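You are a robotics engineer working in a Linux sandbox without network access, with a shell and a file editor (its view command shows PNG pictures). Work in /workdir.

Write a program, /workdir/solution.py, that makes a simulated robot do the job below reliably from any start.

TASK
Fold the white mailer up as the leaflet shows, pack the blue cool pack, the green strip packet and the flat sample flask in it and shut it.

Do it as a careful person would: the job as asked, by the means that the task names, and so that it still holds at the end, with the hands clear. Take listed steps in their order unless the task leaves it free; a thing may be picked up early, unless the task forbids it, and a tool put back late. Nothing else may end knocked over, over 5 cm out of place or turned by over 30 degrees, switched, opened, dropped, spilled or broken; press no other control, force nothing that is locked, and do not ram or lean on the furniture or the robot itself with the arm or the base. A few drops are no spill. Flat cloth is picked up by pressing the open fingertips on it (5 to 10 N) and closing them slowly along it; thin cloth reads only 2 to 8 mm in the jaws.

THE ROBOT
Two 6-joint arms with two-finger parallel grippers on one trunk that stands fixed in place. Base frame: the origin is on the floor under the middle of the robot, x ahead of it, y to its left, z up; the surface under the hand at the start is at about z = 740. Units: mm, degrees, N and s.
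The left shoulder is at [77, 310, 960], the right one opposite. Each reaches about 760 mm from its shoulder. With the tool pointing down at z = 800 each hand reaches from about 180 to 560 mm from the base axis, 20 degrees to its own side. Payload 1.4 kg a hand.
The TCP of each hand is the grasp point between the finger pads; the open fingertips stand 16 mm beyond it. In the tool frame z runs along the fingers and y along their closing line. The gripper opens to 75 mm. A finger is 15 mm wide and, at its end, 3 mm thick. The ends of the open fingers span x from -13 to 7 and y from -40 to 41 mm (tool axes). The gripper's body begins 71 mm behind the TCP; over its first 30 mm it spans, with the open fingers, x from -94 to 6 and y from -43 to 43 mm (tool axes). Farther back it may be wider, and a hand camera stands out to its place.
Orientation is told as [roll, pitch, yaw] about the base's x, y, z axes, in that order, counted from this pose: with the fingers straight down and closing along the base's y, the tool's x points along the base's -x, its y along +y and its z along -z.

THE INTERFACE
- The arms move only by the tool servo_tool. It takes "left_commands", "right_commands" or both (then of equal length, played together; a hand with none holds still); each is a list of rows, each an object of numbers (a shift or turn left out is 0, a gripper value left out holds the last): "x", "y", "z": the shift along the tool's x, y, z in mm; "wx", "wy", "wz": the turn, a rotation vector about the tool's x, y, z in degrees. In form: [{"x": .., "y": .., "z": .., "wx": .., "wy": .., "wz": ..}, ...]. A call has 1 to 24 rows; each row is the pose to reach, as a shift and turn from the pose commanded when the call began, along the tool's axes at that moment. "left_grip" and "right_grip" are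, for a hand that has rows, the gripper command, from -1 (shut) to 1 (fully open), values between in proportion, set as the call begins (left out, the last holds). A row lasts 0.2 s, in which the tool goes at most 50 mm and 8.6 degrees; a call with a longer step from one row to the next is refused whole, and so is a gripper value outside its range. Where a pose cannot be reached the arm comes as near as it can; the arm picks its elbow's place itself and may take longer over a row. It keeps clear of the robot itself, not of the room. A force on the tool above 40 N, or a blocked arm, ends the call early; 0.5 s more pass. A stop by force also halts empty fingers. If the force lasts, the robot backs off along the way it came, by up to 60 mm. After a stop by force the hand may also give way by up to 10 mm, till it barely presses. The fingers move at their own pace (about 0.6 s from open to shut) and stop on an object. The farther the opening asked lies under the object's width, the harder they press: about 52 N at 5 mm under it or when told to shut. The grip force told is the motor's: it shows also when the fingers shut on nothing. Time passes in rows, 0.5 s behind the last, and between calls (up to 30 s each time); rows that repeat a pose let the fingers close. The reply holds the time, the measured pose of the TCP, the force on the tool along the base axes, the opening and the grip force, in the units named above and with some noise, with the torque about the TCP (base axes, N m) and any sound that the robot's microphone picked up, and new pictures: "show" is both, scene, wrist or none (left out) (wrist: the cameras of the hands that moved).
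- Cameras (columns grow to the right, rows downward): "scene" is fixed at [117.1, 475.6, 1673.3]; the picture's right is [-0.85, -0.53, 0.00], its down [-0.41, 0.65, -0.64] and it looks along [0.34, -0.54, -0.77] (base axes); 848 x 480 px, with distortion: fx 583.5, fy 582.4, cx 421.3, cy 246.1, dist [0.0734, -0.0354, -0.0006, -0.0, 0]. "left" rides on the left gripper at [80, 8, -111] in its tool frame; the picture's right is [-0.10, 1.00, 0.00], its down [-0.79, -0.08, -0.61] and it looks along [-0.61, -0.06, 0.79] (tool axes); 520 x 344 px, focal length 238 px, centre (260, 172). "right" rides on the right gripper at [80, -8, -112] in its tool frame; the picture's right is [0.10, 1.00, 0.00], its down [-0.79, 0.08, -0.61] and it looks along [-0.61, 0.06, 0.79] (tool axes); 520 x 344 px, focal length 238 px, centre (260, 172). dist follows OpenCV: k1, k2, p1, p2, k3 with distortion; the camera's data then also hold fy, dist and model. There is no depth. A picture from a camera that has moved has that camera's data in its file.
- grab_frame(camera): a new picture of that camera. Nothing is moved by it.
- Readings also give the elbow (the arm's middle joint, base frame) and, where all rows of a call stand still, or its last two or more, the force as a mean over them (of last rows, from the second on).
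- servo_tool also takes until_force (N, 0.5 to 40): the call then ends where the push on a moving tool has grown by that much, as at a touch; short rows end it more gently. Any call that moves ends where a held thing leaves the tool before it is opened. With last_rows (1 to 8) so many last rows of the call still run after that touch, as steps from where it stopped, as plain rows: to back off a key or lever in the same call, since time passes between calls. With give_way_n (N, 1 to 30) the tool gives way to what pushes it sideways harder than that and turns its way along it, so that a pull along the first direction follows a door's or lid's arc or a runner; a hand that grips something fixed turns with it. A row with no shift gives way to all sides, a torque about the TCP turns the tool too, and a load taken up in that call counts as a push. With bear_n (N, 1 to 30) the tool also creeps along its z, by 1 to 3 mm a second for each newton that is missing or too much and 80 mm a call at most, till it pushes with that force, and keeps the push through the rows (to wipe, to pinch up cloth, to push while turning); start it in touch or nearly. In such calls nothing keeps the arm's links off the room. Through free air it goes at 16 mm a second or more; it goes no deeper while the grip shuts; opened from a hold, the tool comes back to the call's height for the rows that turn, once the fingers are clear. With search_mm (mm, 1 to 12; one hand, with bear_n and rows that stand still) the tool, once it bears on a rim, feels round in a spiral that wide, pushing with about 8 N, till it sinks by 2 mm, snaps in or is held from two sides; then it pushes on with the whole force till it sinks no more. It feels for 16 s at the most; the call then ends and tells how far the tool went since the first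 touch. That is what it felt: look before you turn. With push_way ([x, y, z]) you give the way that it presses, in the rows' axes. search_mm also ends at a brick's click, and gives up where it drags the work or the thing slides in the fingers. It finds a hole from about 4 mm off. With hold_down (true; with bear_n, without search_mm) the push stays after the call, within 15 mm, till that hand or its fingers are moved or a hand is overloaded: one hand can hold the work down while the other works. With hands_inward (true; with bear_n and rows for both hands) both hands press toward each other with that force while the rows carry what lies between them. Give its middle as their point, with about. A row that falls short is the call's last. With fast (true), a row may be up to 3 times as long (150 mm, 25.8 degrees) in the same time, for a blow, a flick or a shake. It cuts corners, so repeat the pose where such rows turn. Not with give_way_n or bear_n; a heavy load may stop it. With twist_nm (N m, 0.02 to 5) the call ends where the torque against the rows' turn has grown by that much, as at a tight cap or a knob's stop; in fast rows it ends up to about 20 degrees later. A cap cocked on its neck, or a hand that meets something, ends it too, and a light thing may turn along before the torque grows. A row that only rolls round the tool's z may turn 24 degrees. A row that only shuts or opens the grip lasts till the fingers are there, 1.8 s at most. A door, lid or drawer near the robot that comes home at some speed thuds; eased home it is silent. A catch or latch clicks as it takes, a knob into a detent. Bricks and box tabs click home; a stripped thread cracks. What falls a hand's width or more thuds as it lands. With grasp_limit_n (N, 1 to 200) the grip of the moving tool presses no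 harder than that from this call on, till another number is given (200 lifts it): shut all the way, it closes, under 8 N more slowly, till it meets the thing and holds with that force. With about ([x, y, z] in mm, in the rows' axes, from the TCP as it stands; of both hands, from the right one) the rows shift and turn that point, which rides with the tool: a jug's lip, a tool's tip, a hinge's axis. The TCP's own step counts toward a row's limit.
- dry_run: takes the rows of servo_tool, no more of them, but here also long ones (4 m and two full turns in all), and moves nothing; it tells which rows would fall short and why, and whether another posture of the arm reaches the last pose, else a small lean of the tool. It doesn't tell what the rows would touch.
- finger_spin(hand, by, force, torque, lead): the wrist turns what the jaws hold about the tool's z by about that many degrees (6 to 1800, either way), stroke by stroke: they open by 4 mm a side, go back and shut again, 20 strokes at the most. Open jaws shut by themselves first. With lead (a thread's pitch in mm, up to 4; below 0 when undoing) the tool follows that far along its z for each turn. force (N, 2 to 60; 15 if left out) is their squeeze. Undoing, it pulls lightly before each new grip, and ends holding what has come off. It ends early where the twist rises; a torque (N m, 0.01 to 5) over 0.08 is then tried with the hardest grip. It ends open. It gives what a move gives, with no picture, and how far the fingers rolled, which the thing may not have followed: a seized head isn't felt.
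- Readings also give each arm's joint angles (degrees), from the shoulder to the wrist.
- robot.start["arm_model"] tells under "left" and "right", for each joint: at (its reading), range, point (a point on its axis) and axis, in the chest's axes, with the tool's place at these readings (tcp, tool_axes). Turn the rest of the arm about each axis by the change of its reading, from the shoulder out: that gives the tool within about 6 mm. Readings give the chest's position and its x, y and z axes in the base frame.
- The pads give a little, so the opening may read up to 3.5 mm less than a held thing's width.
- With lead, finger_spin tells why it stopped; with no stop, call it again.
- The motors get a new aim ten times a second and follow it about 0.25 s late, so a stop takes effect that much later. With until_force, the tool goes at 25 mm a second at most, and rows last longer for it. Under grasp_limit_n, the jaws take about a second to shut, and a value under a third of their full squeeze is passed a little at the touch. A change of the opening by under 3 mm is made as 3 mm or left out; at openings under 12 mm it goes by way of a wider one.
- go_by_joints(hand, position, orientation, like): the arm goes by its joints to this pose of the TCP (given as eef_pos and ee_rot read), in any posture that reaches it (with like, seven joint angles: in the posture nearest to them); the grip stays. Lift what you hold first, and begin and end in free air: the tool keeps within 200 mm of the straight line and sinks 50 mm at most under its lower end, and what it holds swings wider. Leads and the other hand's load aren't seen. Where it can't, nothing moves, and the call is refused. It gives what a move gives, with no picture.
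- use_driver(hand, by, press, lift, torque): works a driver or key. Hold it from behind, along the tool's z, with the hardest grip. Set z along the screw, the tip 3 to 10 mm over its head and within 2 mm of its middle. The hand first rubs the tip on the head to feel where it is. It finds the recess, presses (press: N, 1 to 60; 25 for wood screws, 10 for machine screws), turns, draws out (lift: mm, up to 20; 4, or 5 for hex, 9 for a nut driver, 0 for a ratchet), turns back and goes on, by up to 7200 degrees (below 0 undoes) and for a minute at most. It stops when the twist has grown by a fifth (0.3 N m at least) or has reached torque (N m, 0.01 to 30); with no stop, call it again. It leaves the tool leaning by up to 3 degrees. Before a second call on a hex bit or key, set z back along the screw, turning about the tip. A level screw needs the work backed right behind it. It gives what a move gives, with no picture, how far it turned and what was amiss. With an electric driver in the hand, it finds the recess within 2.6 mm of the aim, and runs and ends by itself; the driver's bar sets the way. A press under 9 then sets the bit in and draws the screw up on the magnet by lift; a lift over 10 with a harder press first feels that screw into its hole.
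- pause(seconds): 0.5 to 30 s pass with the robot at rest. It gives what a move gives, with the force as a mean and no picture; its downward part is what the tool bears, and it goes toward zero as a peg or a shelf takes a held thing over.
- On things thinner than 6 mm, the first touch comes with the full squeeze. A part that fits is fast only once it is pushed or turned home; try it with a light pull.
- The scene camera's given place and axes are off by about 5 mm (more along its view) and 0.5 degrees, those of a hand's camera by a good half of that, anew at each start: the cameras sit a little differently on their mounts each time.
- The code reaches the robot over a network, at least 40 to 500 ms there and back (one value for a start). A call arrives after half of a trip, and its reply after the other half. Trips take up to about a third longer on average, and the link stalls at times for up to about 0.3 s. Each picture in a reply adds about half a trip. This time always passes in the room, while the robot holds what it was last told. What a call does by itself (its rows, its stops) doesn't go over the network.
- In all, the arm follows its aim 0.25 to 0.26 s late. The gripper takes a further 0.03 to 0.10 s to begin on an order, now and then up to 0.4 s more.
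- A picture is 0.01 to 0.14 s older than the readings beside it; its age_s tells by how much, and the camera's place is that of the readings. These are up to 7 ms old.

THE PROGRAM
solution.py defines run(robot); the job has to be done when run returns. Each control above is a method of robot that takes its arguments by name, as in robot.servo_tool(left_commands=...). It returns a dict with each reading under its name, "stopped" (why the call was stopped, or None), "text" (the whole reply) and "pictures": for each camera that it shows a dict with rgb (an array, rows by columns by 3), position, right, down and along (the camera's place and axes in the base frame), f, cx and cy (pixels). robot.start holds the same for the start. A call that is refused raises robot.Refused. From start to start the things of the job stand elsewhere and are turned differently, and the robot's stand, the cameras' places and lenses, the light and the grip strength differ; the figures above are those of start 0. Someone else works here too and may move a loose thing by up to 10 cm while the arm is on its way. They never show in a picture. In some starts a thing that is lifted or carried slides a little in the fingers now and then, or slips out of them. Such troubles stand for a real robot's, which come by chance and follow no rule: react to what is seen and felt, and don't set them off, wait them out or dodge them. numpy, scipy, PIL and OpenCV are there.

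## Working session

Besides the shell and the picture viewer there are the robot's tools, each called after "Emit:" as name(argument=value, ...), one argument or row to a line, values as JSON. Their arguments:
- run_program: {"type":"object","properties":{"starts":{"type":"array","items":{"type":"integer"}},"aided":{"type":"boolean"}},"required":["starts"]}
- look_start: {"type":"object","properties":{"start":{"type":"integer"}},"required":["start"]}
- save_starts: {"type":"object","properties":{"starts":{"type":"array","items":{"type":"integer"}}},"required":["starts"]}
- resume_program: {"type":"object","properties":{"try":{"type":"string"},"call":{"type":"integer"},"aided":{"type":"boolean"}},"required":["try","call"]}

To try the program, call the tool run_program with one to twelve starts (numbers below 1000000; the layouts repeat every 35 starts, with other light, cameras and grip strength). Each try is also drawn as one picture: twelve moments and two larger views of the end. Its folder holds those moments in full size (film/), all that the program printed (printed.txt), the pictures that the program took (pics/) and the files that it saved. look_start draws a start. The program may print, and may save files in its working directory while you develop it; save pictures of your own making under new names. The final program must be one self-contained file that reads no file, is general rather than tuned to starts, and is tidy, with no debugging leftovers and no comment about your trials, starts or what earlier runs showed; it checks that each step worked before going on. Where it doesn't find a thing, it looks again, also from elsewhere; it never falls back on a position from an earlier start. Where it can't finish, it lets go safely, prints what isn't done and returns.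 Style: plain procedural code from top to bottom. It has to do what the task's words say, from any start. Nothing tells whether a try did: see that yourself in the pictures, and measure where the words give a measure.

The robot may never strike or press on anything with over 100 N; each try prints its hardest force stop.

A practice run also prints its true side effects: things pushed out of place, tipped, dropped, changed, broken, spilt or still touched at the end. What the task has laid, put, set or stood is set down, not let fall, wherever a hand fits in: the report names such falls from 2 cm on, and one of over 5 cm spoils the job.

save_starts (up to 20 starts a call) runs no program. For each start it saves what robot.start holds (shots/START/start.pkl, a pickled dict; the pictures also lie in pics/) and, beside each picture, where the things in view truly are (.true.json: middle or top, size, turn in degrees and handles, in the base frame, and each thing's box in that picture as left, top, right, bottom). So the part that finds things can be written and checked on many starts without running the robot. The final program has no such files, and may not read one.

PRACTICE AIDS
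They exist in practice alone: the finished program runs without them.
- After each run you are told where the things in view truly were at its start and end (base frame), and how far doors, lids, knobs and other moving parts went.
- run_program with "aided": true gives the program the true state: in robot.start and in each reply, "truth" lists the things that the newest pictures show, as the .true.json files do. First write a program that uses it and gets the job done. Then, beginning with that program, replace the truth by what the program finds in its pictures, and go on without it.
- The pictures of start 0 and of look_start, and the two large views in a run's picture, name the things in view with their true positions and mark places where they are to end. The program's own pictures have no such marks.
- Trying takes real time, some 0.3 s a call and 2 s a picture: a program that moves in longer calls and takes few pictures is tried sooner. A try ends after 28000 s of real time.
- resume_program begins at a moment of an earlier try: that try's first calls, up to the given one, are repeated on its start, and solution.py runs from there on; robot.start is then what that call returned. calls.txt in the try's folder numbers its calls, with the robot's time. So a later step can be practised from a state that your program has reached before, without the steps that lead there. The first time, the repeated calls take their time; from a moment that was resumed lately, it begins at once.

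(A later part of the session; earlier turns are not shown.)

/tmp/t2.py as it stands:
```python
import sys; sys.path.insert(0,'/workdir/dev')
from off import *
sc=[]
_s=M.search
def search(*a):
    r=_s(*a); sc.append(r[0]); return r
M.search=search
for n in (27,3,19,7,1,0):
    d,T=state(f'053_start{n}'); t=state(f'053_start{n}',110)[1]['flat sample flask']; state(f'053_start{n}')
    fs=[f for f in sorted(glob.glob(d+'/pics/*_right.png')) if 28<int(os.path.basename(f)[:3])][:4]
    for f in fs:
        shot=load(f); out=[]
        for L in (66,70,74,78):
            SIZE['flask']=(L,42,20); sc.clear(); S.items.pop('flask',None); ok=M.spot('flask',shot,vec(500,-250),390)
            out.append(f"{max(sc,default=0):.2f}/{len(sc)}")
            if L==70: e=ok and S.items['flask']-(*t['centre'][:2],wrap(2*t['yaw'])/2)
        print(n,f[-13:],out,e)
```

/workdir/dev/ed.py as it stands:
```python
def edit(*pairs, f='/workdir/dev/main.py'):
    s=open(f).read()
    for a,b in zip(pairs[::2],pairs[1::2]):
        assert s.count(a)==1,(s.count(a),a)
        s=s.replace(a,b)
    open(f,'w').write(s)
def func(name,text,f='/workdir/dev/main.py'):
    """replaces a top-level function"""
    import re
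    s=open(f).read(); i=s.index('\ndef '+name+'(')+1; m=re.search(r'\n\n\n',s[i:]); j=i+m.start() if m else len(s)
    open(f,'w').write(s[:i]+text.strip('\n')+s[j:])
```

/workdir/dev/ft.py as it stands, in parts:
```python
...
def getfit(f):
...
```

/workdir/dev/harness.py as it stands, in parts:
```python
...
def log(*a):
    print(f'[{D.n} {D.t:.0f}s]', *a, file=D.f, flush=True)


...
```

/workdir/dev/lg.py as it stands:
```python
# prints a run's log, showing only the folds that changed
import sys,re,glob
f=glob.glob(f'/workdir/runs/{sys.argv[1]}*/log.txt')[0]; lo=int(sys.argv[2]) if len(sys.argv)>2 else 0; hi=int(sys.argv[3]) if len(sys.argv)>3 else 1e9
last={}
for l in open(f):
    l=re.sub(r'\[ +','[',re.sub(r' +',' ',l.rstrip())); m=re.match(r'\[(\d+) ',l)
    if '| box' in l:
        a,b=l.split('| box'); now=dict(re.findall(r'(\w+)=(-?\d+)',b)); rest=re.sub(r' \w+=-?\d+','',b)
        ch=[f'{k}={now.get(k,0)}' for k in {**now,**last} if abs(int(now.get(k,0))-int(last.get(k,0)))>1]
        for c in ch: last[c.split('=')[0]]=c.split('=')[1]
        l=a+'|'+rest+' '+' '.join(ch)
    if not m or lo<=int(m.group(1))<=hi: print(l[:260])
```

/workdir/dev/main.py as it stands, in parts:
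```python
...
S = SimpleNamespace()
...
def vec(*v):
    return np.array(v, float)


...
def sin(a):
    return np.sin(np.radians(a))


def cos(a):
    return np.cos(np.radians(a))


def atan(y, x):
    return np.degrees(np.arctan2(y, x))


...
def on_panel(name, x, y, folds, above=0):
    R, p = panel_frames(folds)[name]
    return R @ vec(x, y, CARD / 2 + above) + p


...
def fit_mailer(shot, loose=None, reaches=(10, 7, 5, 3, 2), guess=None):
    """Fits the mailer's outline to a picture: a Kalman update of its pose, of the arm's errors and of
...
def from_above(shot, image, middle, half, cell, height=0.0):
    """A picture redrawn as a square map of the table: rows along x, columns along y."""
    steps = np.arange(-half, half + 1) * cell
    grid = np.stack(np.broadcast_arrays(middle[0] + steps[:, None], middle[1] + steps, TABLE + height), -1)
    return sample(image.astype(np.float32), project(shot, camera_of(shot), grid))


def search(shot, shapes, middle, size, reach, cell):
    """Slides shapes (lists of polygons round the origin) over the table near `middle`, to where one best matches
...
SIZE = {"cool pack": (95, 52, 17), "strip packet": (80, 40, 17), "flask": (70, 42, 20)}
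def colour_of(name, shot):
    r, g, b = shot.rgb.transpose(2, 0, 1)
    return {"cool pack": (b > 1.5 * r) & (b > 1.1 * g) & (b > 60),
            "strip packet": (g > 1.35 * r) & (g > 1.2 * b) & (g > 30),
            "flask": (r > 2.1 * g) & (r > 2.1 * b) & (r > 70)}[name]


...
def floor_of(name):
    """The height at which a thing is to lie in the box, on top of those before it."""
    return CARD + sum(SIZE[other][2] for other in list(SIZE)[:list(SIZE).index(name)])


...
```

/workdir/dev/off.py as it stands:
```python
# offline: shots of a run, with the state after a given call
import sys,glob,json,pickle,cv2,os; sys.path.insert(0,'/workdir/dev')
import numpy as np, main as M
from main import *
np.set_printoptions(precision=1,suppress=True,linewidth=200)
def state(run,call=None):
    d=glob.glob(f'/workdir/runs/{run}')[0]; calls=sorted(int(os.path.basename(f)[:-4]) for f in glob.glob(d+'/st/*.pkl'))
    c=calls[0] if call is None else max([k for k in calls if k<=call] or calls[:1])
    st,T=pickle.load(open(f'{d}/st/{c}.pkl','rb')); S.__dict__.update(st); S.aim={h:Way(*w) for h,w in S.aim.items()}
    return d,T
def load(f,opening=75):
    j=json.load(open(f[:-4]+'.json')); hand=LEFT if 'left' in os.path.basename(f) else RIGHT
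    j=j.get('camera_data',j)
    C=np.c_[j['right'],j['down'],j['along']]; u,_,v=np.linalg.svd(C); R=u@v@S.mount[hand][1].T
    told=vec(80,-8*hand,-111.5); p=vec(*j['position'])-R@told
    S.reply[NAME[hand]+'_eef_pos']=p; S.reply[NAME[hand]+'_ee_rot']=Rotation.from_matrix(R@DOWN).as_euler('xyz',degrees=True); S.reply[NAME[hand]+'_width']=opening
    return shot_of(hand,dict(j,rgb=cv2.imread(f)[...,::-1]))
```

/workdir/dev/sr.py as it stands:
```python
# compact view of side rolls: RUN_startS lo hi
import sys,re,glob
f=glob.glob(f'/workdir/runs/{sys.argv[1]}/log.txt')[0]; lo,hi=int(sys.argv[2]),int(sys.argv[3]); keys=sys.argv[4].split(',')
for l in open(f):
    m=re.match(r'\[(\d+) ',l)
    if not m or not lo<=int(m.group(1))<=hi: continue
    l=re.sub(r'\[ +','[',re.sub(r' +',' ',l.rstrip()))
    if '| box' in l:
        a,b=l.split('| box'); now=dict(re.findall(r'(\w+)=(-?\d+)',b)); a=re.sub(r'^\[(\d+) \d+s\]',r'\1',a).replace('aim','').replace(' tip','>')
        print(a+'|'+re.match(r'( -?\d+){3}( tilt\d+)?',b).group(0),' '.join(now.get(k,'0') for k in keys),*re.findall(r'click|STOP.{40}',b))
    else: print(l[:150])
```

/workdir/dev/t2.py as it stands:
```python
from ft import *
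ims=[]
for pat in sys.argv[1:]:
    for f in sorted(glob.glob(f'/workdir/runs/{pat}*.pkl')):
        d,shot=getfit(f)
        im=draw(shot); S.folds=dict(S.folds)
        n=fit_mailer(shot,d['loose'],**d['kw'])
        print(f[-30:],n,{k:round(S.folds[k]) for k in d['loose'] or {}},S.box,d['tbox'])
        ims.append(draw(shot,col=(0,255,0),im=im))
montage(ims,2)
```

View /workdir/dev/z.png

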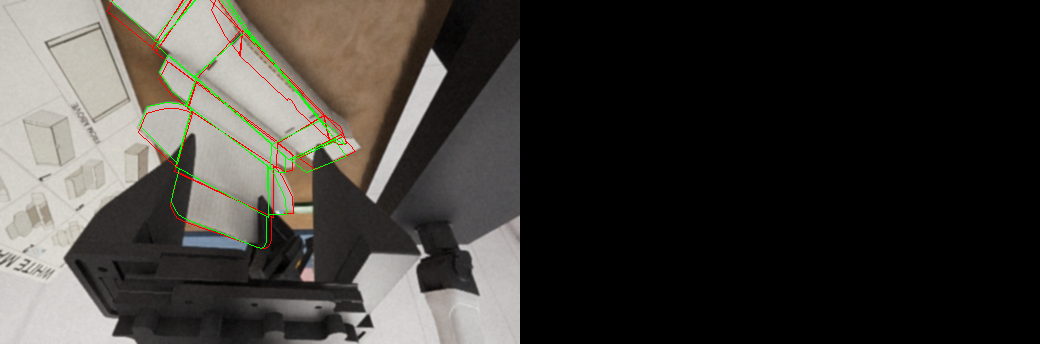

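```bash
cd /workdir/dev; cat > fe.py <<'E'
# fit errors relative to each start's median, by step
import sys,glob,re,numpy as np
rows=[]
for d in sorted(glob.glob(f'/workdir/runs/{sys.argv[1]}_*')):
    k=0;R=[];bad=False
    for l in open(d+'/log.txt'):
        m=re.search(r'STEP (\d+)',l)
        if m: k=int(m.group(1))+1
        m=re.match(r'\[(\d+) \d+s\] FIT (.) (\S+) (\d+) dbox \[(.*?)\] err \[(.*?)\] dtcp \[.*?\](.*)',l)
        if m and k>5: R.append((d[-2:],k,int(m[1]),m[2],float(m[3]),int(m[4]),np.array(m[6].split(),float),m[7]))
    med=np.median([r[6] for r in R],0)
    for r in R:
        e=r[6]-med; rows.append((r[1],e))
        f=[(a,float(b)-float(c)) for a,b,c in re.findall(r'(\w+)=(-?\d+)/(-?[\d.]+)',r[7])]
        if np.hypot(*e[:2])>7 or abs(e[2])>3 or any(abs(x)>10 for a,x in f if a!='flap'): print(*r[:6],e,r[7])
for k in sorted({r[0] for r in rows}):
    E=np.array([r[1] for r in rows if r[0]==k]); print(k,len(E),E.mean(0).round(1),E.std(0).round(1))
E
python fe.py 065
```

```text
37 18 337 L 0.89 109 [-1.  -0.5  0. ]  lid=9/-1.3
38 9 161 R 0.92 86 [13.  11.5 -5. ]  front=71/85.5 back=88/79.8 lid=4/8.9
38 9 174 L 0.93 84 [12.  14.5  0. ]  front=61/73.1 back=82/53.4 lid=-1/24.8
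38 9 179 R 0.95 167 [ 2.  -2.5  0. ]  front=73/73.4 back=70/59.5 lid=20/29.6
38 9 192 L 0.93 98 [-7.  18.5  1. ]  front=75/80.5 back=92/58.6 lid=-1/64.7
49 9 157 L 0.75 42 [ 118. -100.   -2.]  front=88/84.2 back=74/69.2 lid=0/4.0
49 9 159 L 0.95 129 [2. 7. 0.]  front=84/84.2 back=71/69.2 lid=3/4.0
49 9 177 L 0.84 70 [ 62. -42.  -2.]  front=100/84.1 back=76/74.5 lid=-0/1.2
6 62 [-0.2  0.1 -0.1] [0.8 0.8 0.3]
7 24 [-0.8  0.1 -0.2] [0.7 1.1 0.4]
8 24 [-0.1 -0.4  0. ] [0.8 0.8 0.4]
9 35 [ 6.4 -3.4 -0.3] [21.9 18.6  1.1]
10 8 [ 0.6 -0.7 -0.5] [2.6 1.6 0.5]
11 16 [ 1.6  0.4 -0.5] [3.  1.5 0.5]
12 16 [ 0.9 -0.3 -0.5] [1.2 2.1 0.5]
13 16 [ 0.2  0.2 -0.3] [1.5 2.6 0.5]
14 8 [0.6 2.9 0. ] [0.7 0.9 0. ]
15 16 [-0.1  0.2 -0.4] [1.4 1.5 0.6]
17 16 [-2.7 -1.   0.4] [1.8 1.2 1.5]
18 16 [-2.  -1.3 -0.3] [1.5 0.7 1. ]
19 20 [ 0.1 -0.4 -0.2] [1.3 1.1 0.4]
20 14 [-0.4 -1.1 -0.9] [2.  1.  0.8]
21 14 [1.4 0.4 0.4] [1.2 1.  0.5]
22 59 [-0.1  0.3 -0.3] [1.4 0.7 0.7]
23 10 [-0.1  0.4 -0.1] [0.7 0.4 0.3]
```

```bash
cd /workdir/dev; echo 42; python lg.py 065_start42 348 372 | cut -c1-200; echo 60;  python lg.py 065_start60 353 378 | cut -c1-200; echo 50; python lg.py 065_start50 378 388 | cut -c1-200
```

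```text
42
[348 646s] STEP 18 pack the strip packet ok real 1865s box 389 -1 -65 F=89 B=90 lfe=90 lbe=90 lO=90 lT=85 lI=95 rfe=90 rbe=90 rO=90 rT=85 rI=94
[349 650s] L aim[-331 54 190] tip[-333 49 191] f[0 1 0] w48 | 389 -1 -65 
[350 652s] R aim[113 -81 231] tip[111 -80 232] f[0 0 0] w75 | 389 -1 -65 
[351 652s] FIT R 0.95 145 dbox [1 2 0] err [-5 0 0] dtcp [0 0 0] lid=1/-1.4
[352 656s] R aim[380 -153 88] tip[385 -150 90] f[0 0 0] w75 | 389 -1 -65 
[353 656s] SPOT flask True 0.89 [416.3 -412.9 2. ] true ([433.0, -409.0, 750.0], 2.0)
[354 659s] R aim[388 -144 4] tip[387 -146 2] f[0 0 0] w75 | 389 -1 -65 
[355 662s] R aim[388 -144 4] tip[386 -145 3] f[0 0 0] w42 g13 | 389 -1 -65 
[356 666s] R aim[0 5 48] tip[174 -43 76] f[-49 38 -48] w29 | 389 -1 -65 flask@[452 -227 750 71 0] STOP stopped in row 11 (right hand): the held thing left the tool; the commanded pose 
[356 666s] FAILED <run_path>.Failed: stopped in row 11 (right hand): the held thing left the tool; the commanded pose is now the measured one box 389 -1 -65 F=89 B=90 lfe=90 lbe=90 lO=90 lT=85 lI=95 r
[358 668s] L aim[-332 44 191] tip[-333 42 190] f[0 0 0] w58 | 389 -1 -65 
[359 670s] L aim[-331 44 281] tip[-331 45 280] f[0 0 0] w58 | 389 -1 -65 
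[360 672s] L aim[-140 33 231] tip[-141 31 232] f[0 0 0] w58 | 389 -1 -65 
[361 674s] R aim[174 -43 76] tip[174 -42 76] f[0 0 0] w35 | 389 -1 -65 
[362 676s] R aim[189 -69 161] tip[187 -70 160] f[0 0 0] w35 | 389 -1 -65 
[363 678s] R aim[115 -81 231] tip[114 -80 233] f[0 0 -1] w35 | 389 -1 -65 
[364 680s] L aim[-330 50 190] tip[-331 50 189] f[0 0 0] w58 | 389 -1 -65 
[365 682s] R aim[115 -81 231] tip[114 -80 233] f[0 0 -1] w75 | 389 -1 -65 
[366 682s] FIT R 0.95 162 dbox [1 0 0] err [-5 0 0] dtcp [0 0 0] lid=2/-1.4
[367 685s] R aim[382 -157 88] tip[384 -153 86] f[0 -1 1] w75 | 389 -1 -65 
[368 685s] SPOT flask False 0.00 [416.3 -412.9 2. ] true ([452.0, -227.0, 750.0], 71.0)
[369 688s] R aim[240 -170 230] tip[239 -167 226] f[0 -1 2] w75 | 389 -1 -65 
[370 688s] SPOT flask True 0.85 [442.1 -239. 70. ] true ([452.0, -227.0, 750.0], 71.0)
[371 691s] R aim[251 -58 88] tip[251 -55 86] f[0 0 1] w75 | 389 -1 -65 
[372 691s] SPOT flask True 0.91 [443.5 -236.6 70. ] true ([452.0, -227.0, 750.0], 71.0)
60
[353 477s] FIT R 0.95 179 dbox [2 2 0] err [-1 5 1] dtcp [0 0 0] lid=2/-1.4
[354 479s] R aim[381 -149 88] tip[381 -150 89] f[0 0 -1] w75 | 382 -7 -66 
[355 479s] SPOT flask True 0.88 [418.6 -417.7 -2. ] true ([421.0, -420.0, 750.0], -3.0)
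[356 481s] R aim[393 -140 4] tip[395 -139 6] f[0 0 0] w75 | 382 -7 -66 
[357 484s] R aim[393 -140 4] tip[395 -139 4] f[0 0 0] w42 g11 | 382 -7 -66 flask@[420 -424 750 -3 0] 
[358 487s] R aim[0 5 48] tip[294 -92 37] f[-98 60 -53] w10 | 382 -7 -66 flask@[419 -419 750 7 0] STOP stopped in row 6 (right hand): the held thing left the tool; the commanded pose 
[358 487s] FAILED <run_path>.Failed: stopped in row 6 (right hand): the held thing left the tool; the commanded pose is now the measured one box 382 -7 -66 F=89 B=90 lfe=90 lbe=90 lO=90 lT=82 lI=97 rf
[360 489s] L aim[-333 52 191] tip[-335 50 191] f[0 0 0] w58 | 382 -7 -66 
[361 490s] L aim[-332 52 281] tip[-335 51 280] f[1 0 0] w58 | 382 -7 -66 
[362 492s] L aim[-145 36 233] tip[-145 35 233] f[0 0 0] w58 | 382 -7 -66 
[363 493s] R aim[294 -92 37] tip[295 -91 37] f[0 0 0] w35 | 382 -7 -66 
[364 494s] R aim[296 -118 123] tip[296 -120 122] f[0 0 0] w35 | 382 -7 -66 
[365 496s] R aim[117 -86 233] tip[115 -92 235] f[0 1 -1] w35 | 382 -7 -66 
[366 498s] L aim[-331 52 190] tip[-330 53 192] f[0 0 -1] w58 | 382 -7 -66 
[367 499s] R aim[117 -86 233] tip[116 -87 233] f[0 0 0] w75 | 382 -7 -66 
[368 499s] FIT R 0.95 193 dbox [2 -1 0] err [1 4 1] dtcp [0 0 0] lid=2/-1.4
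[369 502s] R aim[385 -154 88] tip[386 -150 89] f[0 -1 0] w75 | 382 -7 -66 
[370 502s] SPOT flask True 0.91 [418.7 -417. 10. ] true ([419.0, -419.0, 750.0], 7.0)
[371 503s] R aim[391 -141 4] tip[393 -136 6] f[0 -1 0] w75 | 382 -7 -66 flask@[428 -356 750 9 0] 
[372 509s] R aim[391 -141 4] tip[392 -135 5] f[0 -1 0] w0 | 382 -7 -66 
[373 511s] R aim[387 -155 88] tip[389 -148 87] f[0 -1 1] w75 | 382 -7 -66 flask@[429 -350 750 5 0] 
[374 512s] R aim[387 -155 88] tip[389 -148 87] f[0 -1 1] w75 | 382 -7 -66 
[375 512s] SPOT flask True 0.79 [426.7 -347.7 10. ] true ([429.0, -350.0, 750.0], 5.0)
[376 513s] R aim[327 -119 88] tip[327 -112 89] f[0 -1 0] w75 | 382 -7 -66 
[377 513s] SPOT flask True 0.88 [426.7 -348.7 6. ] true ([429.0, -350.0, 750.0], 5.0)
[378 515s] R aim[332 -105 4] tip[333 -101 5] f[0 0 0] w75 | 382 -7 -66 
50
[378 593s] R aim[112 -83 231] tip[112 -79 232] f[0 -1 0] w75 | 391 2 -65 
[379 593s] FIT R 0.96 192 dbox [4 3 0] err [-4 2 1] dtcp [0 0 0] lid=2/-1.4
[380 596s] R aim[381 -163 88] tip[380 -165 90] f[0 0 -1] w75 | 391 2 -65 
[381 596s] SPOT flask True 0.84 [422.3 -410. 2. ] true ([430.0, -407.0, 750.0], -1.0)
[382 599s] R aim[388 -148 4] tip[389 -149 4] f[0 0 0] w75 | 391 2 -65 
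[383 602s] R aim[388 -148 4] tip[388 -148 2] f[0 0 1] w42 g11 | 391 2 -65 flask@[431 -410 750 1 0] 
[384 607s] R aim[0 5 48] tip[-2 4 51] f[0 1 -1] w42 g12 | 391 2 -65 flask@[389 14 793 115 17] 
[385 608s] R aim[0 5 48] tip[-2 7 51] f[0 0 -1] w51 | 391 2 -65 flask@[391 15 787 115 0] 
[386 611s] R aim[115 -84 231] tip[115 -86 231] f[0 0 0] w51 | 391 2 -65 
[387 611s] FIT R 0.94 170 dbox [3 -1 0] err [-1 1 1] dtcp [0 0 0] lid=3/-1.4
[387 611s] FAILED <run_path>.Failed: the flask is not in the box box 391 2 -65 F=89 B=90 lfe=90 lbe=90 lO=90 lT=85 lI=94 rfe=90 rbe=90 rO=90 rT=85 rI=94
```

```bash
cd /workdir/dev; python t2.py 065_start50/fits/387 065_start37/fits/352 065_start62/fits/361 065_start35/fits/359
```

```text
s/065_start50/fits/387_051.pkl 169 {'lid': 3} [390.1   3.4 -64.2] [391.   2. -65.]
s/065_start37/fits/352_050.pkl 222 {'lid': 1} [387.2  -4.1 -65.8] [399.  -5. -66.]
s/065_start62/fits/361_048.pkl 104 {'lid': 3} [386.7  -7.4 -66.8] [390. -18. -67.]
s/065_start35/fits/359_046.pkl 199 {'lid': 2} [386.9  -2.  -65.7] [395.   3. -65.]
```

View /workdir/dev/z.png

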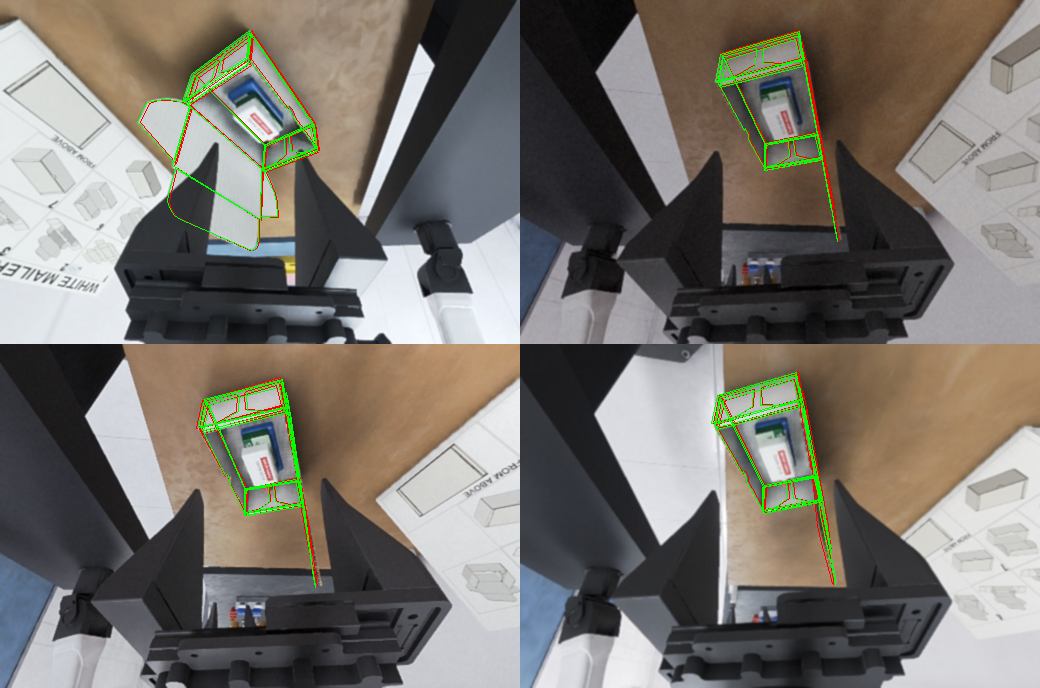

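```bash
cd /workdir/dev; cat ft.py | head -40; cat > t8.py <<'E'
from ft import *
import re
def col2(name,shot):
    r,g,b=shot.rgb.transpose(2,0,1)
    return {"cool pack": (b > 1.5 * r) & (b > 1.1 * g) & (b > 60),
            "strip packet": (g > 1.3 * r) & (g > 1.15 * b) & (g > 30),
            "flask": (r > 1.6 * g) & (g < 1.25 * b) & (r > 1.5*b) & (r > 70)}[name]
for run in sorted(glob.glob('/workdir/runs/065_*')):
    L=open(run+'/log.txt').read(); st={int(k):int(n) for n,k in re.findall(r'\[(\d+) \d+s\] STEP (\d+)',L)}
    if 16 not in st: continue
    out=[]
    for f in sorted(glob.glob(run+'/fits/*.pkl')):
        n=int(f.split('/')[-1][:3]); k=min([k for k in st if st[k]>=n],default=99)
        if k in (17,18,19,23):
            d,shot=getfit(f); fit_mailer(shot,d['loose'],**d['kw'])
            c=lambda fn:[int(from_above(shot,fn(name,shot),S.box,20,3,floor_of(name)+SIZE[name][2]).sum()) for name in SIZE]
            out.append(f"{k}{'LR'[shot.hand>0]}:"+','.join(map(str,c(colour_of)))+'/'+','.join(map(str,c(col2)[1:])))
    print(run[-2:],*out)
E
python t8.py
```

```text
# offline tests of locate on saved fits
import sys,glob,pickle,cv2,os; sys.path.insert(0,'/workdir/dev')
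import numpy as np, main as M
from main import *
np.set_printoptions(precision=1,suppress=True,linewidth=200)
def getfit(f):
    d=pickle.load(open(f,'rb'))
    for k in ('tone','box','folds','offset','play','mount','doubt'): setattr(S,k,d[k])
    sh=list(d['shot']); rgb=sh[6].astype(np.float32); hand=sh[0]
    r,g,b=rgb.transpose(2,0,1)
    contrast=np.linalg.norm(np.cross(rgb,S.tone[hand]),axis=2).astype(np.float32)
    table=(contrast<.13*np.linalg.norm(rgb,axis=2))&(r>35)&(g/S.tone[hand][1]>.8*b/S.tone[hand][2])
    sh[6:9]=rgb,contrast,table
    return d,Shot(*sh[:9])
def draw(shot,box=None,folds=None,col=(255,0,0),im=None):
    im=np.ascontiguousarray(shot.rgb.astype(np.uint8)) if im is None else im
    cam=camera_of(shot)
    for o in outlines(placed_panels(S.box if box is None else box,S.folds if folds is None else folds,cam[0])):
        cv2.polylines(im,[np.round(np.clip(project(shot,cam,o),-3000,3000)).astype(np.int32)],True,col,1)
    return im
def montage(ims,n=3,f='/workdir/dev/z.png'):
    while len(ims)%n: ims.append(np.zeros_like(ims[0]))
    cv2.imwrite(f,np.vstack([np.hstack(ims[i:i+n]) for i in range(0,len(ims),n)])[...,::-1])
35 17L:0,0,0/0,0 17L:270,0,0/0,0 18L:273,0,0/0,0 18L:105,42,0/61,0 19R:199,39,0/57,0 19R:187,10,20/17,34
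37 17L:0,0,0/0,0 17L:279,0,0/0,0 18L:276,0,0/0,0 18L:115,41,0/51,0 19R:132,92,0/104,0 19R:100,38,27/43,47 23L:0,0,0/0,0 23R:0,0,0/0,0
42 17L:0,0,0/0,0 17L:214,0,0/0,0 18L:215,0,0/0,0 18L:152,30,0/39,0 19R:109,48,0/56,0 19R:118,64,0/74,0 19R:104,43,21/48,46 23L:0,0,0/0,0 23R:0,0,0/0,0
50 17L:0,0,0/0,0 17L:264,0,0/0,0 18L:266,0,0/0,0 18L:107,56,0/72,0 19R:191,50,0/75,0 19R:209,24,6/36,24 19R:205,28,8/40,26 19R:205,22,6/36,25
55 17L:0,0,0/0,0 17L:210,0,0/0,0 18L:210,0,0/0,0 18L:85,48,0/56,0 19R:110,132,0/148,0 19R:76,61,27/69,45
60 17L:0,0,0/0,0 17L:269,0,0/0,0 18L:268,0,0/0,0 18L:156,63,0/75,0 19R:105,92,0/105,0 19R:102,91,0/101,0 19R:107,58,18/65,52 23L:0,0,0/0,0 23R:0,0,0/0,0
62 17L:0,0,0/0,0 17L:304,0,0/0,0 18L:302,0,0/0,0 18L:130,66,0/80,0 19R:180,91,0/106,0 19R:146,6,21/6,36 23L:0,0,0/0,0 23R:0,0,0/0,0
64 17L:0,0,0/0,0 17L:233,0,0/0,0 18L:234,0,0/0,0 18L:142,41,0/49,0 19R:138,112,0/122,0 19R:129,13,26/17,43 23L:0,0,0/0,0 23R:0,0,0/0,0
```

```bash
cd /workdir/dev; python - <<'E'
from ed import *
edit('(g > 1.35 * r) & (g > 1.2 * b) & (g > 30)','(g > 1.3 * r) & (g > 1.15 * b) & (g > 30)',
'(r > 2.1 * g) & (r > 2.1 * b) & (r > 70)','(r > 1.6 * g) & (r > 1.5 * b) & (g < 1.25 * b) & (r > 70)')
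E
for s in 35 55 37; do n=$(grep "STEP 21" ../runs/065_start$s/log.txt | sed 's/\[\([0-9]*\) .*/\1/'); echo == $s; python sr.py 065_start$s $((n+14)) $((n+36)) Lid,Tk | cut -c1-190; done
```

```text
== 35
407 R [45 33 188]>[46 31 187] f[-1 1 -1] w55 | 406 6 -90 0 48
408 R [142 -27 233]>[144 -27 232] f[0 0 0] w55 | 406 6 -90 0 48
409 L [-137 -31 229]>[-135 -33 227] f[0 0 0] w75 R [142 -27 233]>[144 -28 232] f[0 0 0] w75 | 406 6 -90 0 48
[411 611s] FIT L 0.92 155 dbox [0 3 0] err [-6 -3 0] dtcp [0 0 0] lid=3/-0.0 flap=48/48.1
[411 611s] FIT R 0.92 156 dbox [0 0 0] err [-7 -3 0] dtcp [0 0 0] lid=3/-0.0 flap=47/48.1
412 L [-127 -22 158]>[-126 -21 159] f[0 0 0] w0 R [18 59 202]>[17 56 203] f[0 0 0] w58 | 406 6 -90 0 48
413 R [18 40 187]>[18 40 187] f[0 0 0] w58 | 406 6 -90 5 62
414 R [18 29 175]>[18 27 175] f[0 0 -1] w58 | 406 6 -90 9 74
415 R [18 21 162]>[18 18 161] f[0 0 -2] w58 | 406 6 -90 14 87
416 R [18 8 150]>[18 7 152] f[0 0 -3] w48 | 406 6 -90 18 92
417 R [18 1 136]>[19 -10 134] f[0 1 -4] w42 | 406 6 -90 33 94
418 R [18 -2 125]>[21 -22 117] f[0 3 -5] w37 g3 | 409 6 -90 50 90
419 R [18 -27 73]>[23 -38 65] f[-2 3 -6] w37 | 425 7 -88 84 66
420 L [-47 -25 86]>[-52 -35 76] f[0 1 -3] w0 | 425 7 -88 85 66
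421 L [-47 -26 84]>[-53 -35 74] f[0 0 -4] w0 R [42 -53 101]>[43 -57 99] f[0 1 -1] w46 | 425 7 -88 86 53
422 L [-47 -27 70]>[-53 -36 69] f[2 2 -14] w0 R [145 -26 233]>[146 -26 230] f[0 0 1] w46 | 425 7 -88 87 32
424 L [-134 -32 229]>[-135 -34 228] f[0 0 0] w0 | 425 6 -88 54 44
425 L [-134 -32 229]>[-136 -33 228] f[0 0 0] w75 R [145 -26 233]>[146 -27 230] f[0 0 1] w75 | 425 6 -88 54 44
[427 660s] FIT L 0.89 140 dbox [16 -1 1] err [-9 -4 -1] dtcp [0 0 0] lid=58/54.1 flap=38/44.0
[427 660s] FIT R 0.89 142 dbox [1 0 1] err [-9 -4 -1] dtcp [0 0 0] lid=59/54.1 flap=38/44.0
[427 660s] FAILED <run_path>.Failed: the flap did not go in box 425 6 -88 F=91 B=91 Lid=54 Tk=44 lfe=90 lbe=90 lO=90 lT=86 lI=93 lW=96 rfe=90 rbe=90 r
429 L [-136 -44 229]>[-139 -45 228] f[0 0 0] w75 | 425 6 -88 54 44
== 55
421 R [45 33 188]>[44 33 188] f[0 0 0] w55 | 400 2 -90 0 48
422 R [138 -28 234]>[138 -29 234] f[0 0 0] w55 | 400 2 -90 0 48
423 L [-144 -30 235]>[-144 -30 233] f[0 0 1] w75 R [138 -28 234]>[138 -29 234] f[0 0 0] w75 | 400 2 -90 0 48
[425 676s] FIT L 0.90 158 dbox [2 2 0] err [2 0 0] dtcp [0 0 0] lid=4/0.6 flap=47/47.7
[425 676s] FIT R 0.90 148 dbox [-1 0 0] err [1 0 0] dtcp [0 0 0] lid=4/0.6 flap=47/47.7
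426 L [-127 -22 158]>[-129 -21 158] f[0 0 0] w0 R [18 57 202]>[15 56 208] f[0 0 -1] w58 | 400 2 -90 0 48
427 R [18 38 187]>[15 40 189] f[0 0 0] w58 | 400 2 -90 5 60
428 R [18 28 174]>[15 28 176] f[0 0 -1] w58 | 400 2 -90 8 73
429 R [18 20 161]>[15 20 162] f[0 0 -1] w58 | 400 2 -90 12 88
430 R [18 7 150]>[15 6 151] f[0 0 -3] w48 | 400 2 -90 18 93
431 R [18 0 135]>[15 -6 136] f[0 1 -4] w42 g2 | 400 2 -90 29 98
432 R [18 -3 124]>[16 -14 125] f[0 2 -6] w38 g4 | 399 2 -90 39 104
433 R [18 -27 73]>[21 -37 64] f[0 2 -4] w37 | 415 1 -88 84 71
434 L [-47 -25 86]>[-53 -32 77] f[0 0 -4] w0 | 416 1 -88 84 70
435 L [-47 -26 84]>[-54 -33 74] f[0 0 -4] w0 R [42 -53 101]>[41 -53 101] f[0 0 0] w46 | 416 1 -88 86 54
436 L [-47 -27 70]>[-54 -33 69] f[2 1 -14] w0 R [141 -28 234]>[141 -28 234] f[0 0 0] w46 | 416 1 -88 87 33
438 L [-142 -31 235]>[-144 -30 233] f[0 0 1] w0 | 416 1 -88 54 46
439 L [-142 -31 235]>[-144 -30 234] f[0 0 0] w75 R [141 -28 234]>[142 -27 234] f[0 0 0] w75 | 416 1 -88 54 46
[441 726s] FIT L 0.92 128 dbox [12 -1 1] err [-2 0 -2] dtcp [0 0 0] lid=57/54.1 flap=45/46.1
[441 726s] FIT R 0.92 144 dbox [2 0 1] err [0 0 -1] dtcp [0 0 0] lid=58/54.1 flap=44/46.1
[441 726s] FAILED <run_path>.Failed: the flap did not go in box 416 1 -88 F=91 B=91 Lid=54 Tk=46 lfe=90 lbe=90 lO=90 lT=84 lI=96 lW=96 rfe=90 rbe=90 r
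443 L [-144 -41 235]>[-146 -41 234] f[0 0 0] w75 | 416 1 -88 54 46
== 37
400 R [45 33 188]>[45 34 188] f[0 -1 0] w55 | 408 0 -91 0 50
401 R [145 -27 233]>[144 -27 232] f[0 0 0] w55 | 408 0 -91 0 50
402 L [-135 -29 230]>[-134 -30 226] f[0 0 1] w75 R [145 -27 233]>[144 -27 232] f[0 0 0] w74 | 408 0 -91 0 50
[404 538s] FIT L 0.92 154 dbox [-1 2 0] err [-9 2 1] dtcp [0 0 0] lid=1/-1.3 flap=49/50.4
[404 538s] FIT R 0.92 153 dbox [0 0 0] err [-9 2 1] dtcp [0 0 0] lid=2/-1.3 flap=49/50.4
405 L [-127 -22 158]>[-129 -23 158] f[0 0 0] w0 R [18 62 201]>[17 59 197] f[0 0 1] w57 | 408 0 -91 0 51
406 R [18 43 188]>[17 45 187] f[0 0 0] w58 | 408 0 -91 4 59
407 R [18 32 175]>[17 33 176] f[0 0 -1] w58 | 408 0 -91 7 72
408 R [18 24 162]>[17 24 164] f[0 0 -2] w57 | 408 0 -91 10 85
409 R [18 11 151]>[17 11 152] f[0 0 -3] w48 | 408 0 -91 16 92
410 R [18 3 138]>[17 1 139] f[0 0 -4] w42 g3 | 408 0 -91 23 102
411 R [18 0 126]>[17 -8 128] f[0 1 -6] w37 g3 | 408 0 -91 33 110
412 R [18 -27 73]>[13 -26 81] f[0 1 -7] w39 | 424 4 -90 74 102
413 L [-47 -25 86]>[-49 -26 81] f[0 0 -4] w0 | 425 4 -90 84 95
414 L [-47 -26 84]>[-54 -33 69] f[-1 0 -2] w0 R [42 -53 101]>[41 -53 100] f[1 -1 1] w46 | 425 5 -90 90 90
415 L [-47 -27 70]>[-55 -36 62] f[1 1 -12] w0 R [147 -28 233]>[147 -29 232] f[0 0 0] w46 | 424 6 -90 92 88
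417 L [-133 -28 230]>[-134 -29 225] f[0 0 2] w0 | 425 5 -90 92 88
418 L [-133 -28 230]>[-134 -29 226] f[0 0 1] w75 R [147 -28 233]>[147 -29 232] f[0 0 0] w75 | 425 5 -90 92 88
[420 584s] FIT L 0.91 191 dbox [15 6 2] err [-11 3 2] dtcp [0 0 0] lid=87/91.5 flap=95/88.1
[420 584s] FIT R 0.91 146 dbox [-1 0 -1] err [-13 3 1] dtcp [0 0 0] lid=87/91.5 flap=95/88.1
[421 584s] STEP 22 tuck the flap in ok real 1830s box 425 5 -90 F=89 B=91 Lid=92 Tk=88 lfe=90 lbe=90 lO=90 lT=85 lI=95 lW=94 rfe=90 rbe=90 rO=90 rT=85
422 L [-314 -115 190]>[-315 -118 191] f[0 0 0] w75 | 425 5 -90 92 88
```

```bash
cd /workdir/dev; for s in 42 60 62 64; do n=$(grep "STEP 21" ../runs/065_start$s/log.txt | sed 's/\[\([0-9]*\) .*/\1/'); echo == $s; python sr.py 065_start$s $((n+18)) $((n+28)) Lid,Tk | cut -c1-150 | grep -v "FIT L"; done; echo 061; python sr.py 064_start40 385 400 Lid,Tk | cut -c1-150
```

```text
== 42
[433 802s] FIT R 0.91 147 dbox [-2 0 0] err [-3 0 0] dtcp [0 0 0] lid=2/-1.1 flap=49/50.5
434 L [-127 -22 158]>[-126 -18 160] f[0 0 0] w0 R [18 61 201]>[19 58 205] f[0 0 -1] w58 | 402 2 -90 0 50
435 R [18 42 188]>[19 44 188] f[0 0 0] w58 | 402 2 -90 3 62
436 R [18 32 175]>[19 32 175] f[0 0 -1] w58 | 402 2 -90 7 76
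437 R [18 23 162]>[20 22 162] f[0 0 -2] w58 | 402 2 -90 10 88
438 R [18 10 151]>[19 11 153] f[0 0 -3] w48 | 402 2 -90 14 95
439 R [18 2 137]>[20 3 138] f[-1 0 -4] w40 g3 | 400 2 -91 19 113
440 R [18 0 126]>[20 -4 125] f[0 0 -5] w38 | 399 2 -91 28 125
441 R [18 -27 73]>[18 -29 73] f[0 0 -5] w37 | 404 4 -91 75 123
442 L [-47 -25 86]>[-49 -25 87] f[1 0 -6] w0 | 404 4 -91 77 124
443 L [-47 -26 84]>[-50 -30 75] f[-1 0 -3] w0 R [42 -53 101]>[42 -52 99] f[1 -2 2] w46 | 401 3 -91 85 94
== 60
[438 595s] FIT R 0.90 153 dbox [-1 -1 0] err [1 6 1] dtcp [0 0 0] lid=2/-1.3 flap=50/50.8
439 L [-127 -22 158]>[-128 -21 158] f[0 0 0] w0 R [18 62 201]>[18 70 203] f[0 -1 0] w58 | 405 0 -92 0 51
440 R [18 43 188]>[18 52 183] f[0 -1 1] w58 | 405 0 -92 4 62
441 R [18 33 175]>[18 42 177] f[0 -1 -1] w58 | 405 0 -92 8 71
442 R [18 24 163]>[18 31 165] f[0 -1 -2] w58 | 405 0 -92 12 86
443 R [18 11 152]>[18 14 152] f[0 0 -3] w48 | 405 0 -92 20 92
444 R [18 3 138]>[18 1 137] f[0 0 -4] w42 | 406 0 -92 26 104
445 R [18 0 127]>[19 -4 121] f[0 0 -3] w37 g3 | 406 0 -92 37 120
446 R [18 -27 73]>[16 -20 75] f[2 -3 -2] w36 | 416 2 -92 75 114
447 L [-47 -25 86]>[-48 -24 86] f[0 0 -5] w0 | 417 2 -92 79 115
448 L [-47 -26 84]>[-52 -30 72] f[-1 -1 -3] w0 R [42 -53 101]>[40 -46 99] f[3 -5 5] w46 | 415 2 -92 87 92
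== 62
[413 581s] FIT R 0.92 169 dbox [-2 0 -1] err [-2 12 2] dtcp [0 0 0] lid=2/-0.1 flap=31/47.7
414 L [-127 -22 158]>[-126 -22 160] f[0 0 -1] w0 R [18 66 203]>[15 63 213] f[0 1 -2] w58 | 397 -10 -92 0 48
415 R [18 42 188]>[16 44 188] f[0 0 0] w58 | 397 -10 -92 4 59
416 R [18 31 175]>[16 32 176] f[0 0 -1] w58 | 397 -10 -92 8 72
417 R [18 23 162]>[16 22 163] f[0 0 -2] w58 | 397 -10 -92 12 84
418 R [18 10 151]>[16 11 156] f[0 0 -3] w48 | 397 -10 -92 16 89
419 R [18 2 137]>[17 -1 140] f[0 0 -5] w42 g2 | 397 -10 -92 25 99
420 R [18 -1 126]>[17 -9 127] f[0 1 -6] w37 g4 | 397 -10 -92 35 109
421 R [18 -27 73]>[11 -27 83] f[0 2 -7] w38 | 410 -5 -92 73 103
422 L [-47 -25 86]>[-48 -27 83] f[0 0 -4] w0 | 410 -5 -92 82 96
423 L [-47 -26 84]>[-55 -37 66] f[0 0 -2] w0 R [42 -53 101]>[41 -54 101] f[0 0 0] w46 | 410 -4 -92 92 88
== 64
[423 663s] FIT R 0.93 144 dbox [-1 -1 0] err [-11 -1 0] dtcp [0 0 0] lid=4/0.3 flap=47/48.3
424 L [-127 -22 158]>[-125 -19 160] f[0 0 0] w0 R [18 59 202]>[16 56 206] f[0 0 -1] w58 | 411 3 -90 0 48
425 R [18 39 187]>[15 38 186] f[1 0 0] w58 | 411 3 -90 5 63
426 R [18 29 174]>[15 26 173] f[1 0 0] w58 | 411 3 -90 8 75
427 R [18 21 161]>[15 17 159] f[1 0 -1] w58 | 411 3 -90 13 87
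428 R [18 8 150]>[15 7 151] f[1 0 -2] w48 | 411 3 -90 16 92
429 R [18 1 136]>[15 -5 134] f[1 1 -4] w42 g2 | 411 3 -90 28 101
430 R [18 -2 125]>[15 -10 131] f[0 1 -7] w37 g4 | 411 3 -90 33 106 STOP stopped in row 2 (right hand): the held
431 L [-127 -22 158]>[-127 -22 156] f[0 0 1] w0 R [18 -2 125]>[16 -13 124] f[0 2 -5] w37 g4 | 411 3 -90 38 108
432 R [18 -27 73]>[10 -25 81] f[1 0 -5] w39 | 430 9 -89 72 104
433 L [-47 -25 86]>[-45 -21 85] f[-1 -1 -4] w0 | 430 9 -89 81 98
061
385 L [-142 -29 234]>[-143 -30 231] f[0 0 1] w75 R [140 -28 228]>[139 -30 225] f[0 0 1] w75 | 408 10 -87 0 51
[387 510s] FIT L 0.91 160 dbox [1 0 1] err [-7 -10 -2] dtcp [0 0 0] lid=1/-1.3 flap=51/51.3
[387 510s] FIT R 0.91 164 dbox [0 0 0] err [-7 -11 -2] dtcp [0 0 0] lid=1/-1.3 flap=51/51.3
388 L [-127 -26 160]>[-132 -27 159] f[1 0 0] w0 R [18 72 204]>[14 70 206] f[0 0 0] w58 | 408 10 -87 0 51
389 R [18 54 192]>[15 53 190] f[1 0 0] w58 | 408 10 -87 2 62
390 R [18 43 179]>[14 41 180] f[1 0 0] w58 | 408 10 -87 4 75
391 R [18 35 167]>[14 30 167] f[1 1 -1] w58 | 408 10 -87 7 88
392 R [18 22 156]>[14 19 158] f[1 0 -3] w48 | 408 10 -87 10 95
393 R [18 14 142]>[15 12 143] f[1 0 -4] w42 | 407 10 -87 13 115
394 R [18 11 131]>[15 5 130] f[0 1 -4] w37 g2 | 407 10 -87 22 128
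395 R [18 -17 77]>[17 -25 70] f[0 1 -4] w37 g4 | 409 10 -87 76 131
396 L [-47 -30 87]>[-49 -35 83] f[0 0 -5] w0 | 409 9 -87 79 133
397 L [-47 -30 85]>[-50 -39 72] f[-1 0 -3] w0 R [42 -43 105]>[38 -48 102] f[1 0 1] w46 | 401 4 -91 86 93
398 L [-47 -32 70]>[-55 -45 62] f[1 1 -12] w0 R [139 -30 228]>[137 -31 231] f[0 0 -1] w46 | 398 8 -90 91 88
400 L [-144 -27 234]>[-145 -27 232] f[0 0 1] w0 | 399 8 -90 91 88
```

```bash
cd /workdir/dev; cat geo.py | head -90; ls ../runs/065_start35/ ../runs/065_start35/film | head -40
```

```text
from main import *
from scipy.spatial import cKDTree
np.set_printoptions(precision=1,suppress=True,linewidth=170)
def boxpts(lo,hi,d=7):
    g=[np.linspace(a,b,max(2,int((b-a)/d)+1)) for a,b in zip(lo,hi)]
    P=np.stack(np.meshgrid(*g,indexing='ij'),-1).reshape(-1,3)
    return P[(np.isclose(P,lo)|np.isclose(P,hi)).any(1)]
def cyl(a,b,r,d=9):
    a,b=vec(*a),vec(*b); z=unit(b-a); x=unit(np.cross(z,(.3,.5,.8))); y=np.cross(z,x)
    return np.array([a+(b-a)*t+r*(x*cos(k)+y*sin(k)) for t in np.linspace(0,1,int(np.linalg.norm(b-a)/d)+2) for k in np.arange(0,360,20)])
def finger(s,w):
    P=[]
    for z in np.r_[np.arange(16,-50,-3),-51,-56,-60]:
        xf=np.interp(-z,[-16,-8,28,42,50,60],[-8,-14,-45,-70,-94,-94]); t=np.interp(-z,[-16,12,52],[2,5.6,23])
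        for x in np.linspace(7,xf,int((7-xf)/4)+2):
            for y in ((0,t) if xf<x<7 and z>-59 else np.linspace(0,t,int(t/4)+2)): P.append((x,s*(w/2+y),z))
    return np.array(P)
_H={}
def toolpts(w):
    w=round(w)
    if w not in _H: _H[w]={'f+':finger(1,w),'f-':finger(-1,w),'body':np.r_[boxpts((-88,-43,-101),(8,43,-68)),cyl((-44,0,-100),(-44,0,-195),31),boxpts((-95,-22,-125),(-75,22,-95))],
      'cam':np.r_[boxpts((-14,-6,-128),(78,6,-116)),boxpts((70,-22,-138),(104,22,-104))]}
    return _H[w]
def handpts(hand,w,opening):
    p=w.at-w.R@w.point; q,m=joints(hand,p,w.R); _,_,pts,ax=chain(hand,q)
    D={k:v@w.R.T+p for k,v in toolpts(opening).items()}
    up=-hand*ax[4]
    D['wrist']=np.r_[cyl(pts[4]+up*30,pts[4]+up*85,32),cyl(pts[3]-ax[3]*35,pts[3]+ax[3]*35,35)]
    D['arm']=np.r_[cyl(pts[2],pts[3],36,15),cyl(pts[1],pts[2],36,20)]
    return D,q,m
def polydist(P,poly):
    a=poly; e=np.roll(poly,-1,0)-a; d=P[:,None,:2]-a
    t=np.clip((d*e).sum(-1)/(e*e).sum(-1),0,1); dd=np.linalg.norm(d-t[...,None]*e,axis=-1).min(1)
    c=((a[:,1]>P[:,None,1])!=(a[:,1]+e[:,1]>P[:,None,1]))&(d[...,0]<e[:,0]*d[...,1]/(e[:,1]+1e-12))
    return np.where(c.sum(1)%2==1,0,dd)
def nm(k): return k if isinstance(k,str) else 'LR'[k[1]>0]+k[0].replace(' ','')
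def check(hands,folds,tag='',near=12,quiet=False):
    """hands: {hand:(way,opening)}"""
    F=panel_frames(folds); out=tag; clouds={}; worst=99
    for h,(w,o) in hands.items():
        D,q,m=handpts(h,w,o); clouds[h]=np.concatenate(list(D.values())); worst=min(worst,m)
        out+=f' | {"LR"[h>0]} m={m:.0f}'+(f' q={np.round(q).astype(int)}' if m<6 else '')
        for part,P in D.items():
            if P[:,2].min()-TABLE<near and part[0]!='f': out+=f' {part}/table={P[:,2].min()-TABLE:.0f}'
            if part!='arm':
                d=np.linalg.norm(np.maximum(0,np.c_[P[:,0]-160,np.abs(P[:,2]-821)-41]),axis=1).min()
                if d<25: out+=f' {part}/plank={d:.0f}'
            B=(P-vec(S.box[0],S.box[1],TABLE))@rz(S.box[2])
            for k,(R,p) in F.items():
                L=(B-p)@R; L=L[np.abs(L[:,2]-1.3)<near+2]
                if not len(L) or (part[0]=='f' and abs(R[2,2]-1)<1e-3 and abs(p[2])<.1): continue
                d=np.hypot(polydist(L,PANELS[k].outline),np.maximum(0,np.abs(L[:,2]-1.3)-1.3)).min()
                if d<near: out+=f' {part}/{nm(k)}={d:.0f}'
    if len(clouds)==2:
        d=cKDTree(clouds[1]).query(clouds[-1])[0].min(); out+=f' | hands={d:.0f}'
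    if not quiet: print(out)
    return worst
def draw(hands,folds,views=((0,90),(0,15)),size=330,scale=.62,centre=(0,20,60)):
    ims=[]; F=panel_frames(folds)
    for az,el in views:
        V=np.array([[cos(az),sin(az),0],[-sin(az)*sin(el),cos(az)*sin(el),cos(el)],[sin(az)*cos(el),-cos(az)*cos(el),sin(el)]])
        im=np.full((size,size,3),255,np.uint8); pr=lambda P:(((P-vec(*centre))@V.T)[:,:2]*(scale,-scale)+size/2).astype(np.int32)
        for h,(w,o) in hands.items():
            for part,P in handpts(h,w,o)[0].items():
                col={'f':(0,0,200) if h<0 else (200,0,0),'c':(0,160,0)}.get(part[0],(170,170,170))
                for u,v in pr((P-vec(S.box[0],S.box[1],TABLE))@rz(S.box[2])):
                    if 0<=u<size and 0<=v<size: im[v,u]=col
        for k,(R,p) in F.items():
            o=PANELS[k].outline; cv2.polylines(im,[pr(np.c_[o,np.full(len(o),1.3)]@R.T+p)],True,(0,0,0),1)
        ims.append(im)
    return np.concatenate(ims,0)
def clear(h,w,o,foldlist,other=None):
    """(joint margin, clearance to folded panels/table/plank, distance to other cloud)"""
    D,q,m=handpts(h,w,o); c=99
    if m<-5: return m,0,0
    P=np.concatenate([v for k,v in D.items()]); B=(P-vec(S.box[0],S.box[1],TABLE))@rz(S.box[2])
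    c=min(c,min(v[:,2].min() for k,v in D.items() if k[0]!='f')-TABLE)
    N=np.concatenate([v for k,v in D.items() if k!='arm']); c=min(c,np.linalg.norm(np.maximum(0,np.c_[N[:,0]-160,np.abs(N[:,2]-821)-41]),axis=1).min())
    for folds in foldlist:
        for k,(R,p) in panel_frames(folds).items():
            if k in folds.get('skip',()) or (abs(R[2,2]-1)<1e-3 and abs(p[2])<.1): continue
            L=(B-p)@R; o_=PANELS[k].outline; L=L[(np.abs(L[:,2]-1.3)<min(c,40)+2)&(L[:,:2]>o_.min(0)-c).all(1)&(L[:,:2]<o_.max(0)+c).all(1)]
            if len(L): c=min(c,np.hypot(polydist(L,o_),np.maximum(0,np.abs(L[:,2]-1.3)-1.3)).min())
    return m,c,(cKDTree(other).query(P[::3])[0].min() if other is not None else 99)
def cloud(h,w,o): return np.concatenate(list(handpts(h,w,o)[0].values()))
def tilt(ax,ay,roll):
    """fingers down, tip leading by ax toward +X and ay toward +Y; camera toward the heading `roll`"""
    return attitude((np.tan(np.radians(ax)),np.tan(np.radians(ay)),-1),(cos(roll),sin(roll),0))
def commanded(h,w):
    q=way_joints(h,w)[0]; points,axes=chain(h,q)[2:]
../runs/065_start35/:
calls.txt
film
film.png
fits
log.txt
pics
printed.txt
solution.py
st

../runs/065_start35/film:
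00_0s.png
01_50s.png
02_86s.png
03_140s.png
04_197s.png
05_302s.png
06_379s.png
07_478s.png
08_535s.png
09_656s.png
10_723s.png
11_793s.png
```

```bash
cd /workdir/dev; cat > t9.py <<'E'
import re,glob,numpy as np
from main import *
def est(tip,w,tilt):
    y=vec(0,cos(tilt),sin(tilt))*w/2
    rear,front=tip+y-(0,0,3),tip-y-(0,0,3)
    lid=atan(55.3-rear[1],rear[2]-64)+1
    c=on_panel('lid',0,221.5,{'back':90,'lid':lid})
    return lid,atan(c[1]-front[1],front[2]-c[2])%360-lid+2,np.linalg.norm((c-front)[1:]),np.linalg.norm((c-rear)[1:])
for d in ['065_start%d'%s for s in (35,55,37,42,60,62,64)]+['064_start40']:
    L=open(f'/workdir/runs/{d}/log.txt').read().split('\n')
    i=[k for k,l in enumerate(L) if re.search(r'L aim\[-127 ',l)][0]
    lid0=int(re.search(r'lid=(-?\d+)',L[i-1])[1]); out=[]
    for l,(more,lag) in zip(L[i+1:],((2,10),(5,13),(9,17),(14,25),(20,28),(26,25),(70-lid0,27))):
        m=re.search(r'R aim\[.*?\] tip\[(.*?)\] f\[.*?\] w(\d+)',l); t=re.search(r'Lid=(\d+) Tk=(\d+)',l)
        if more>10 and t: out.append('%d/%s %d/%s (%d %d)'%tuple(x for e in [est(vec(*map(float,m[1].split())),float(m[2]),lid0+more-lag)] for x in (e[0],t[1],e[1],t[2],e[2],e[3])))
    print(d[-2:],' | '.join(out))
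E
python t9.py
```

```text
Traceback (most recent call last):
  File "/workdir/dev/t9.py", line 12, in <module>
    lid0=int(re.search(r'lid=(-?\d+)',L[i-1])[1]); out=[]
             ~~~~~~~~~~~~~~~~~~~~~~~~~~~~~~~~^^^
TypeError: 'NoneType' object is not subscriptable
```

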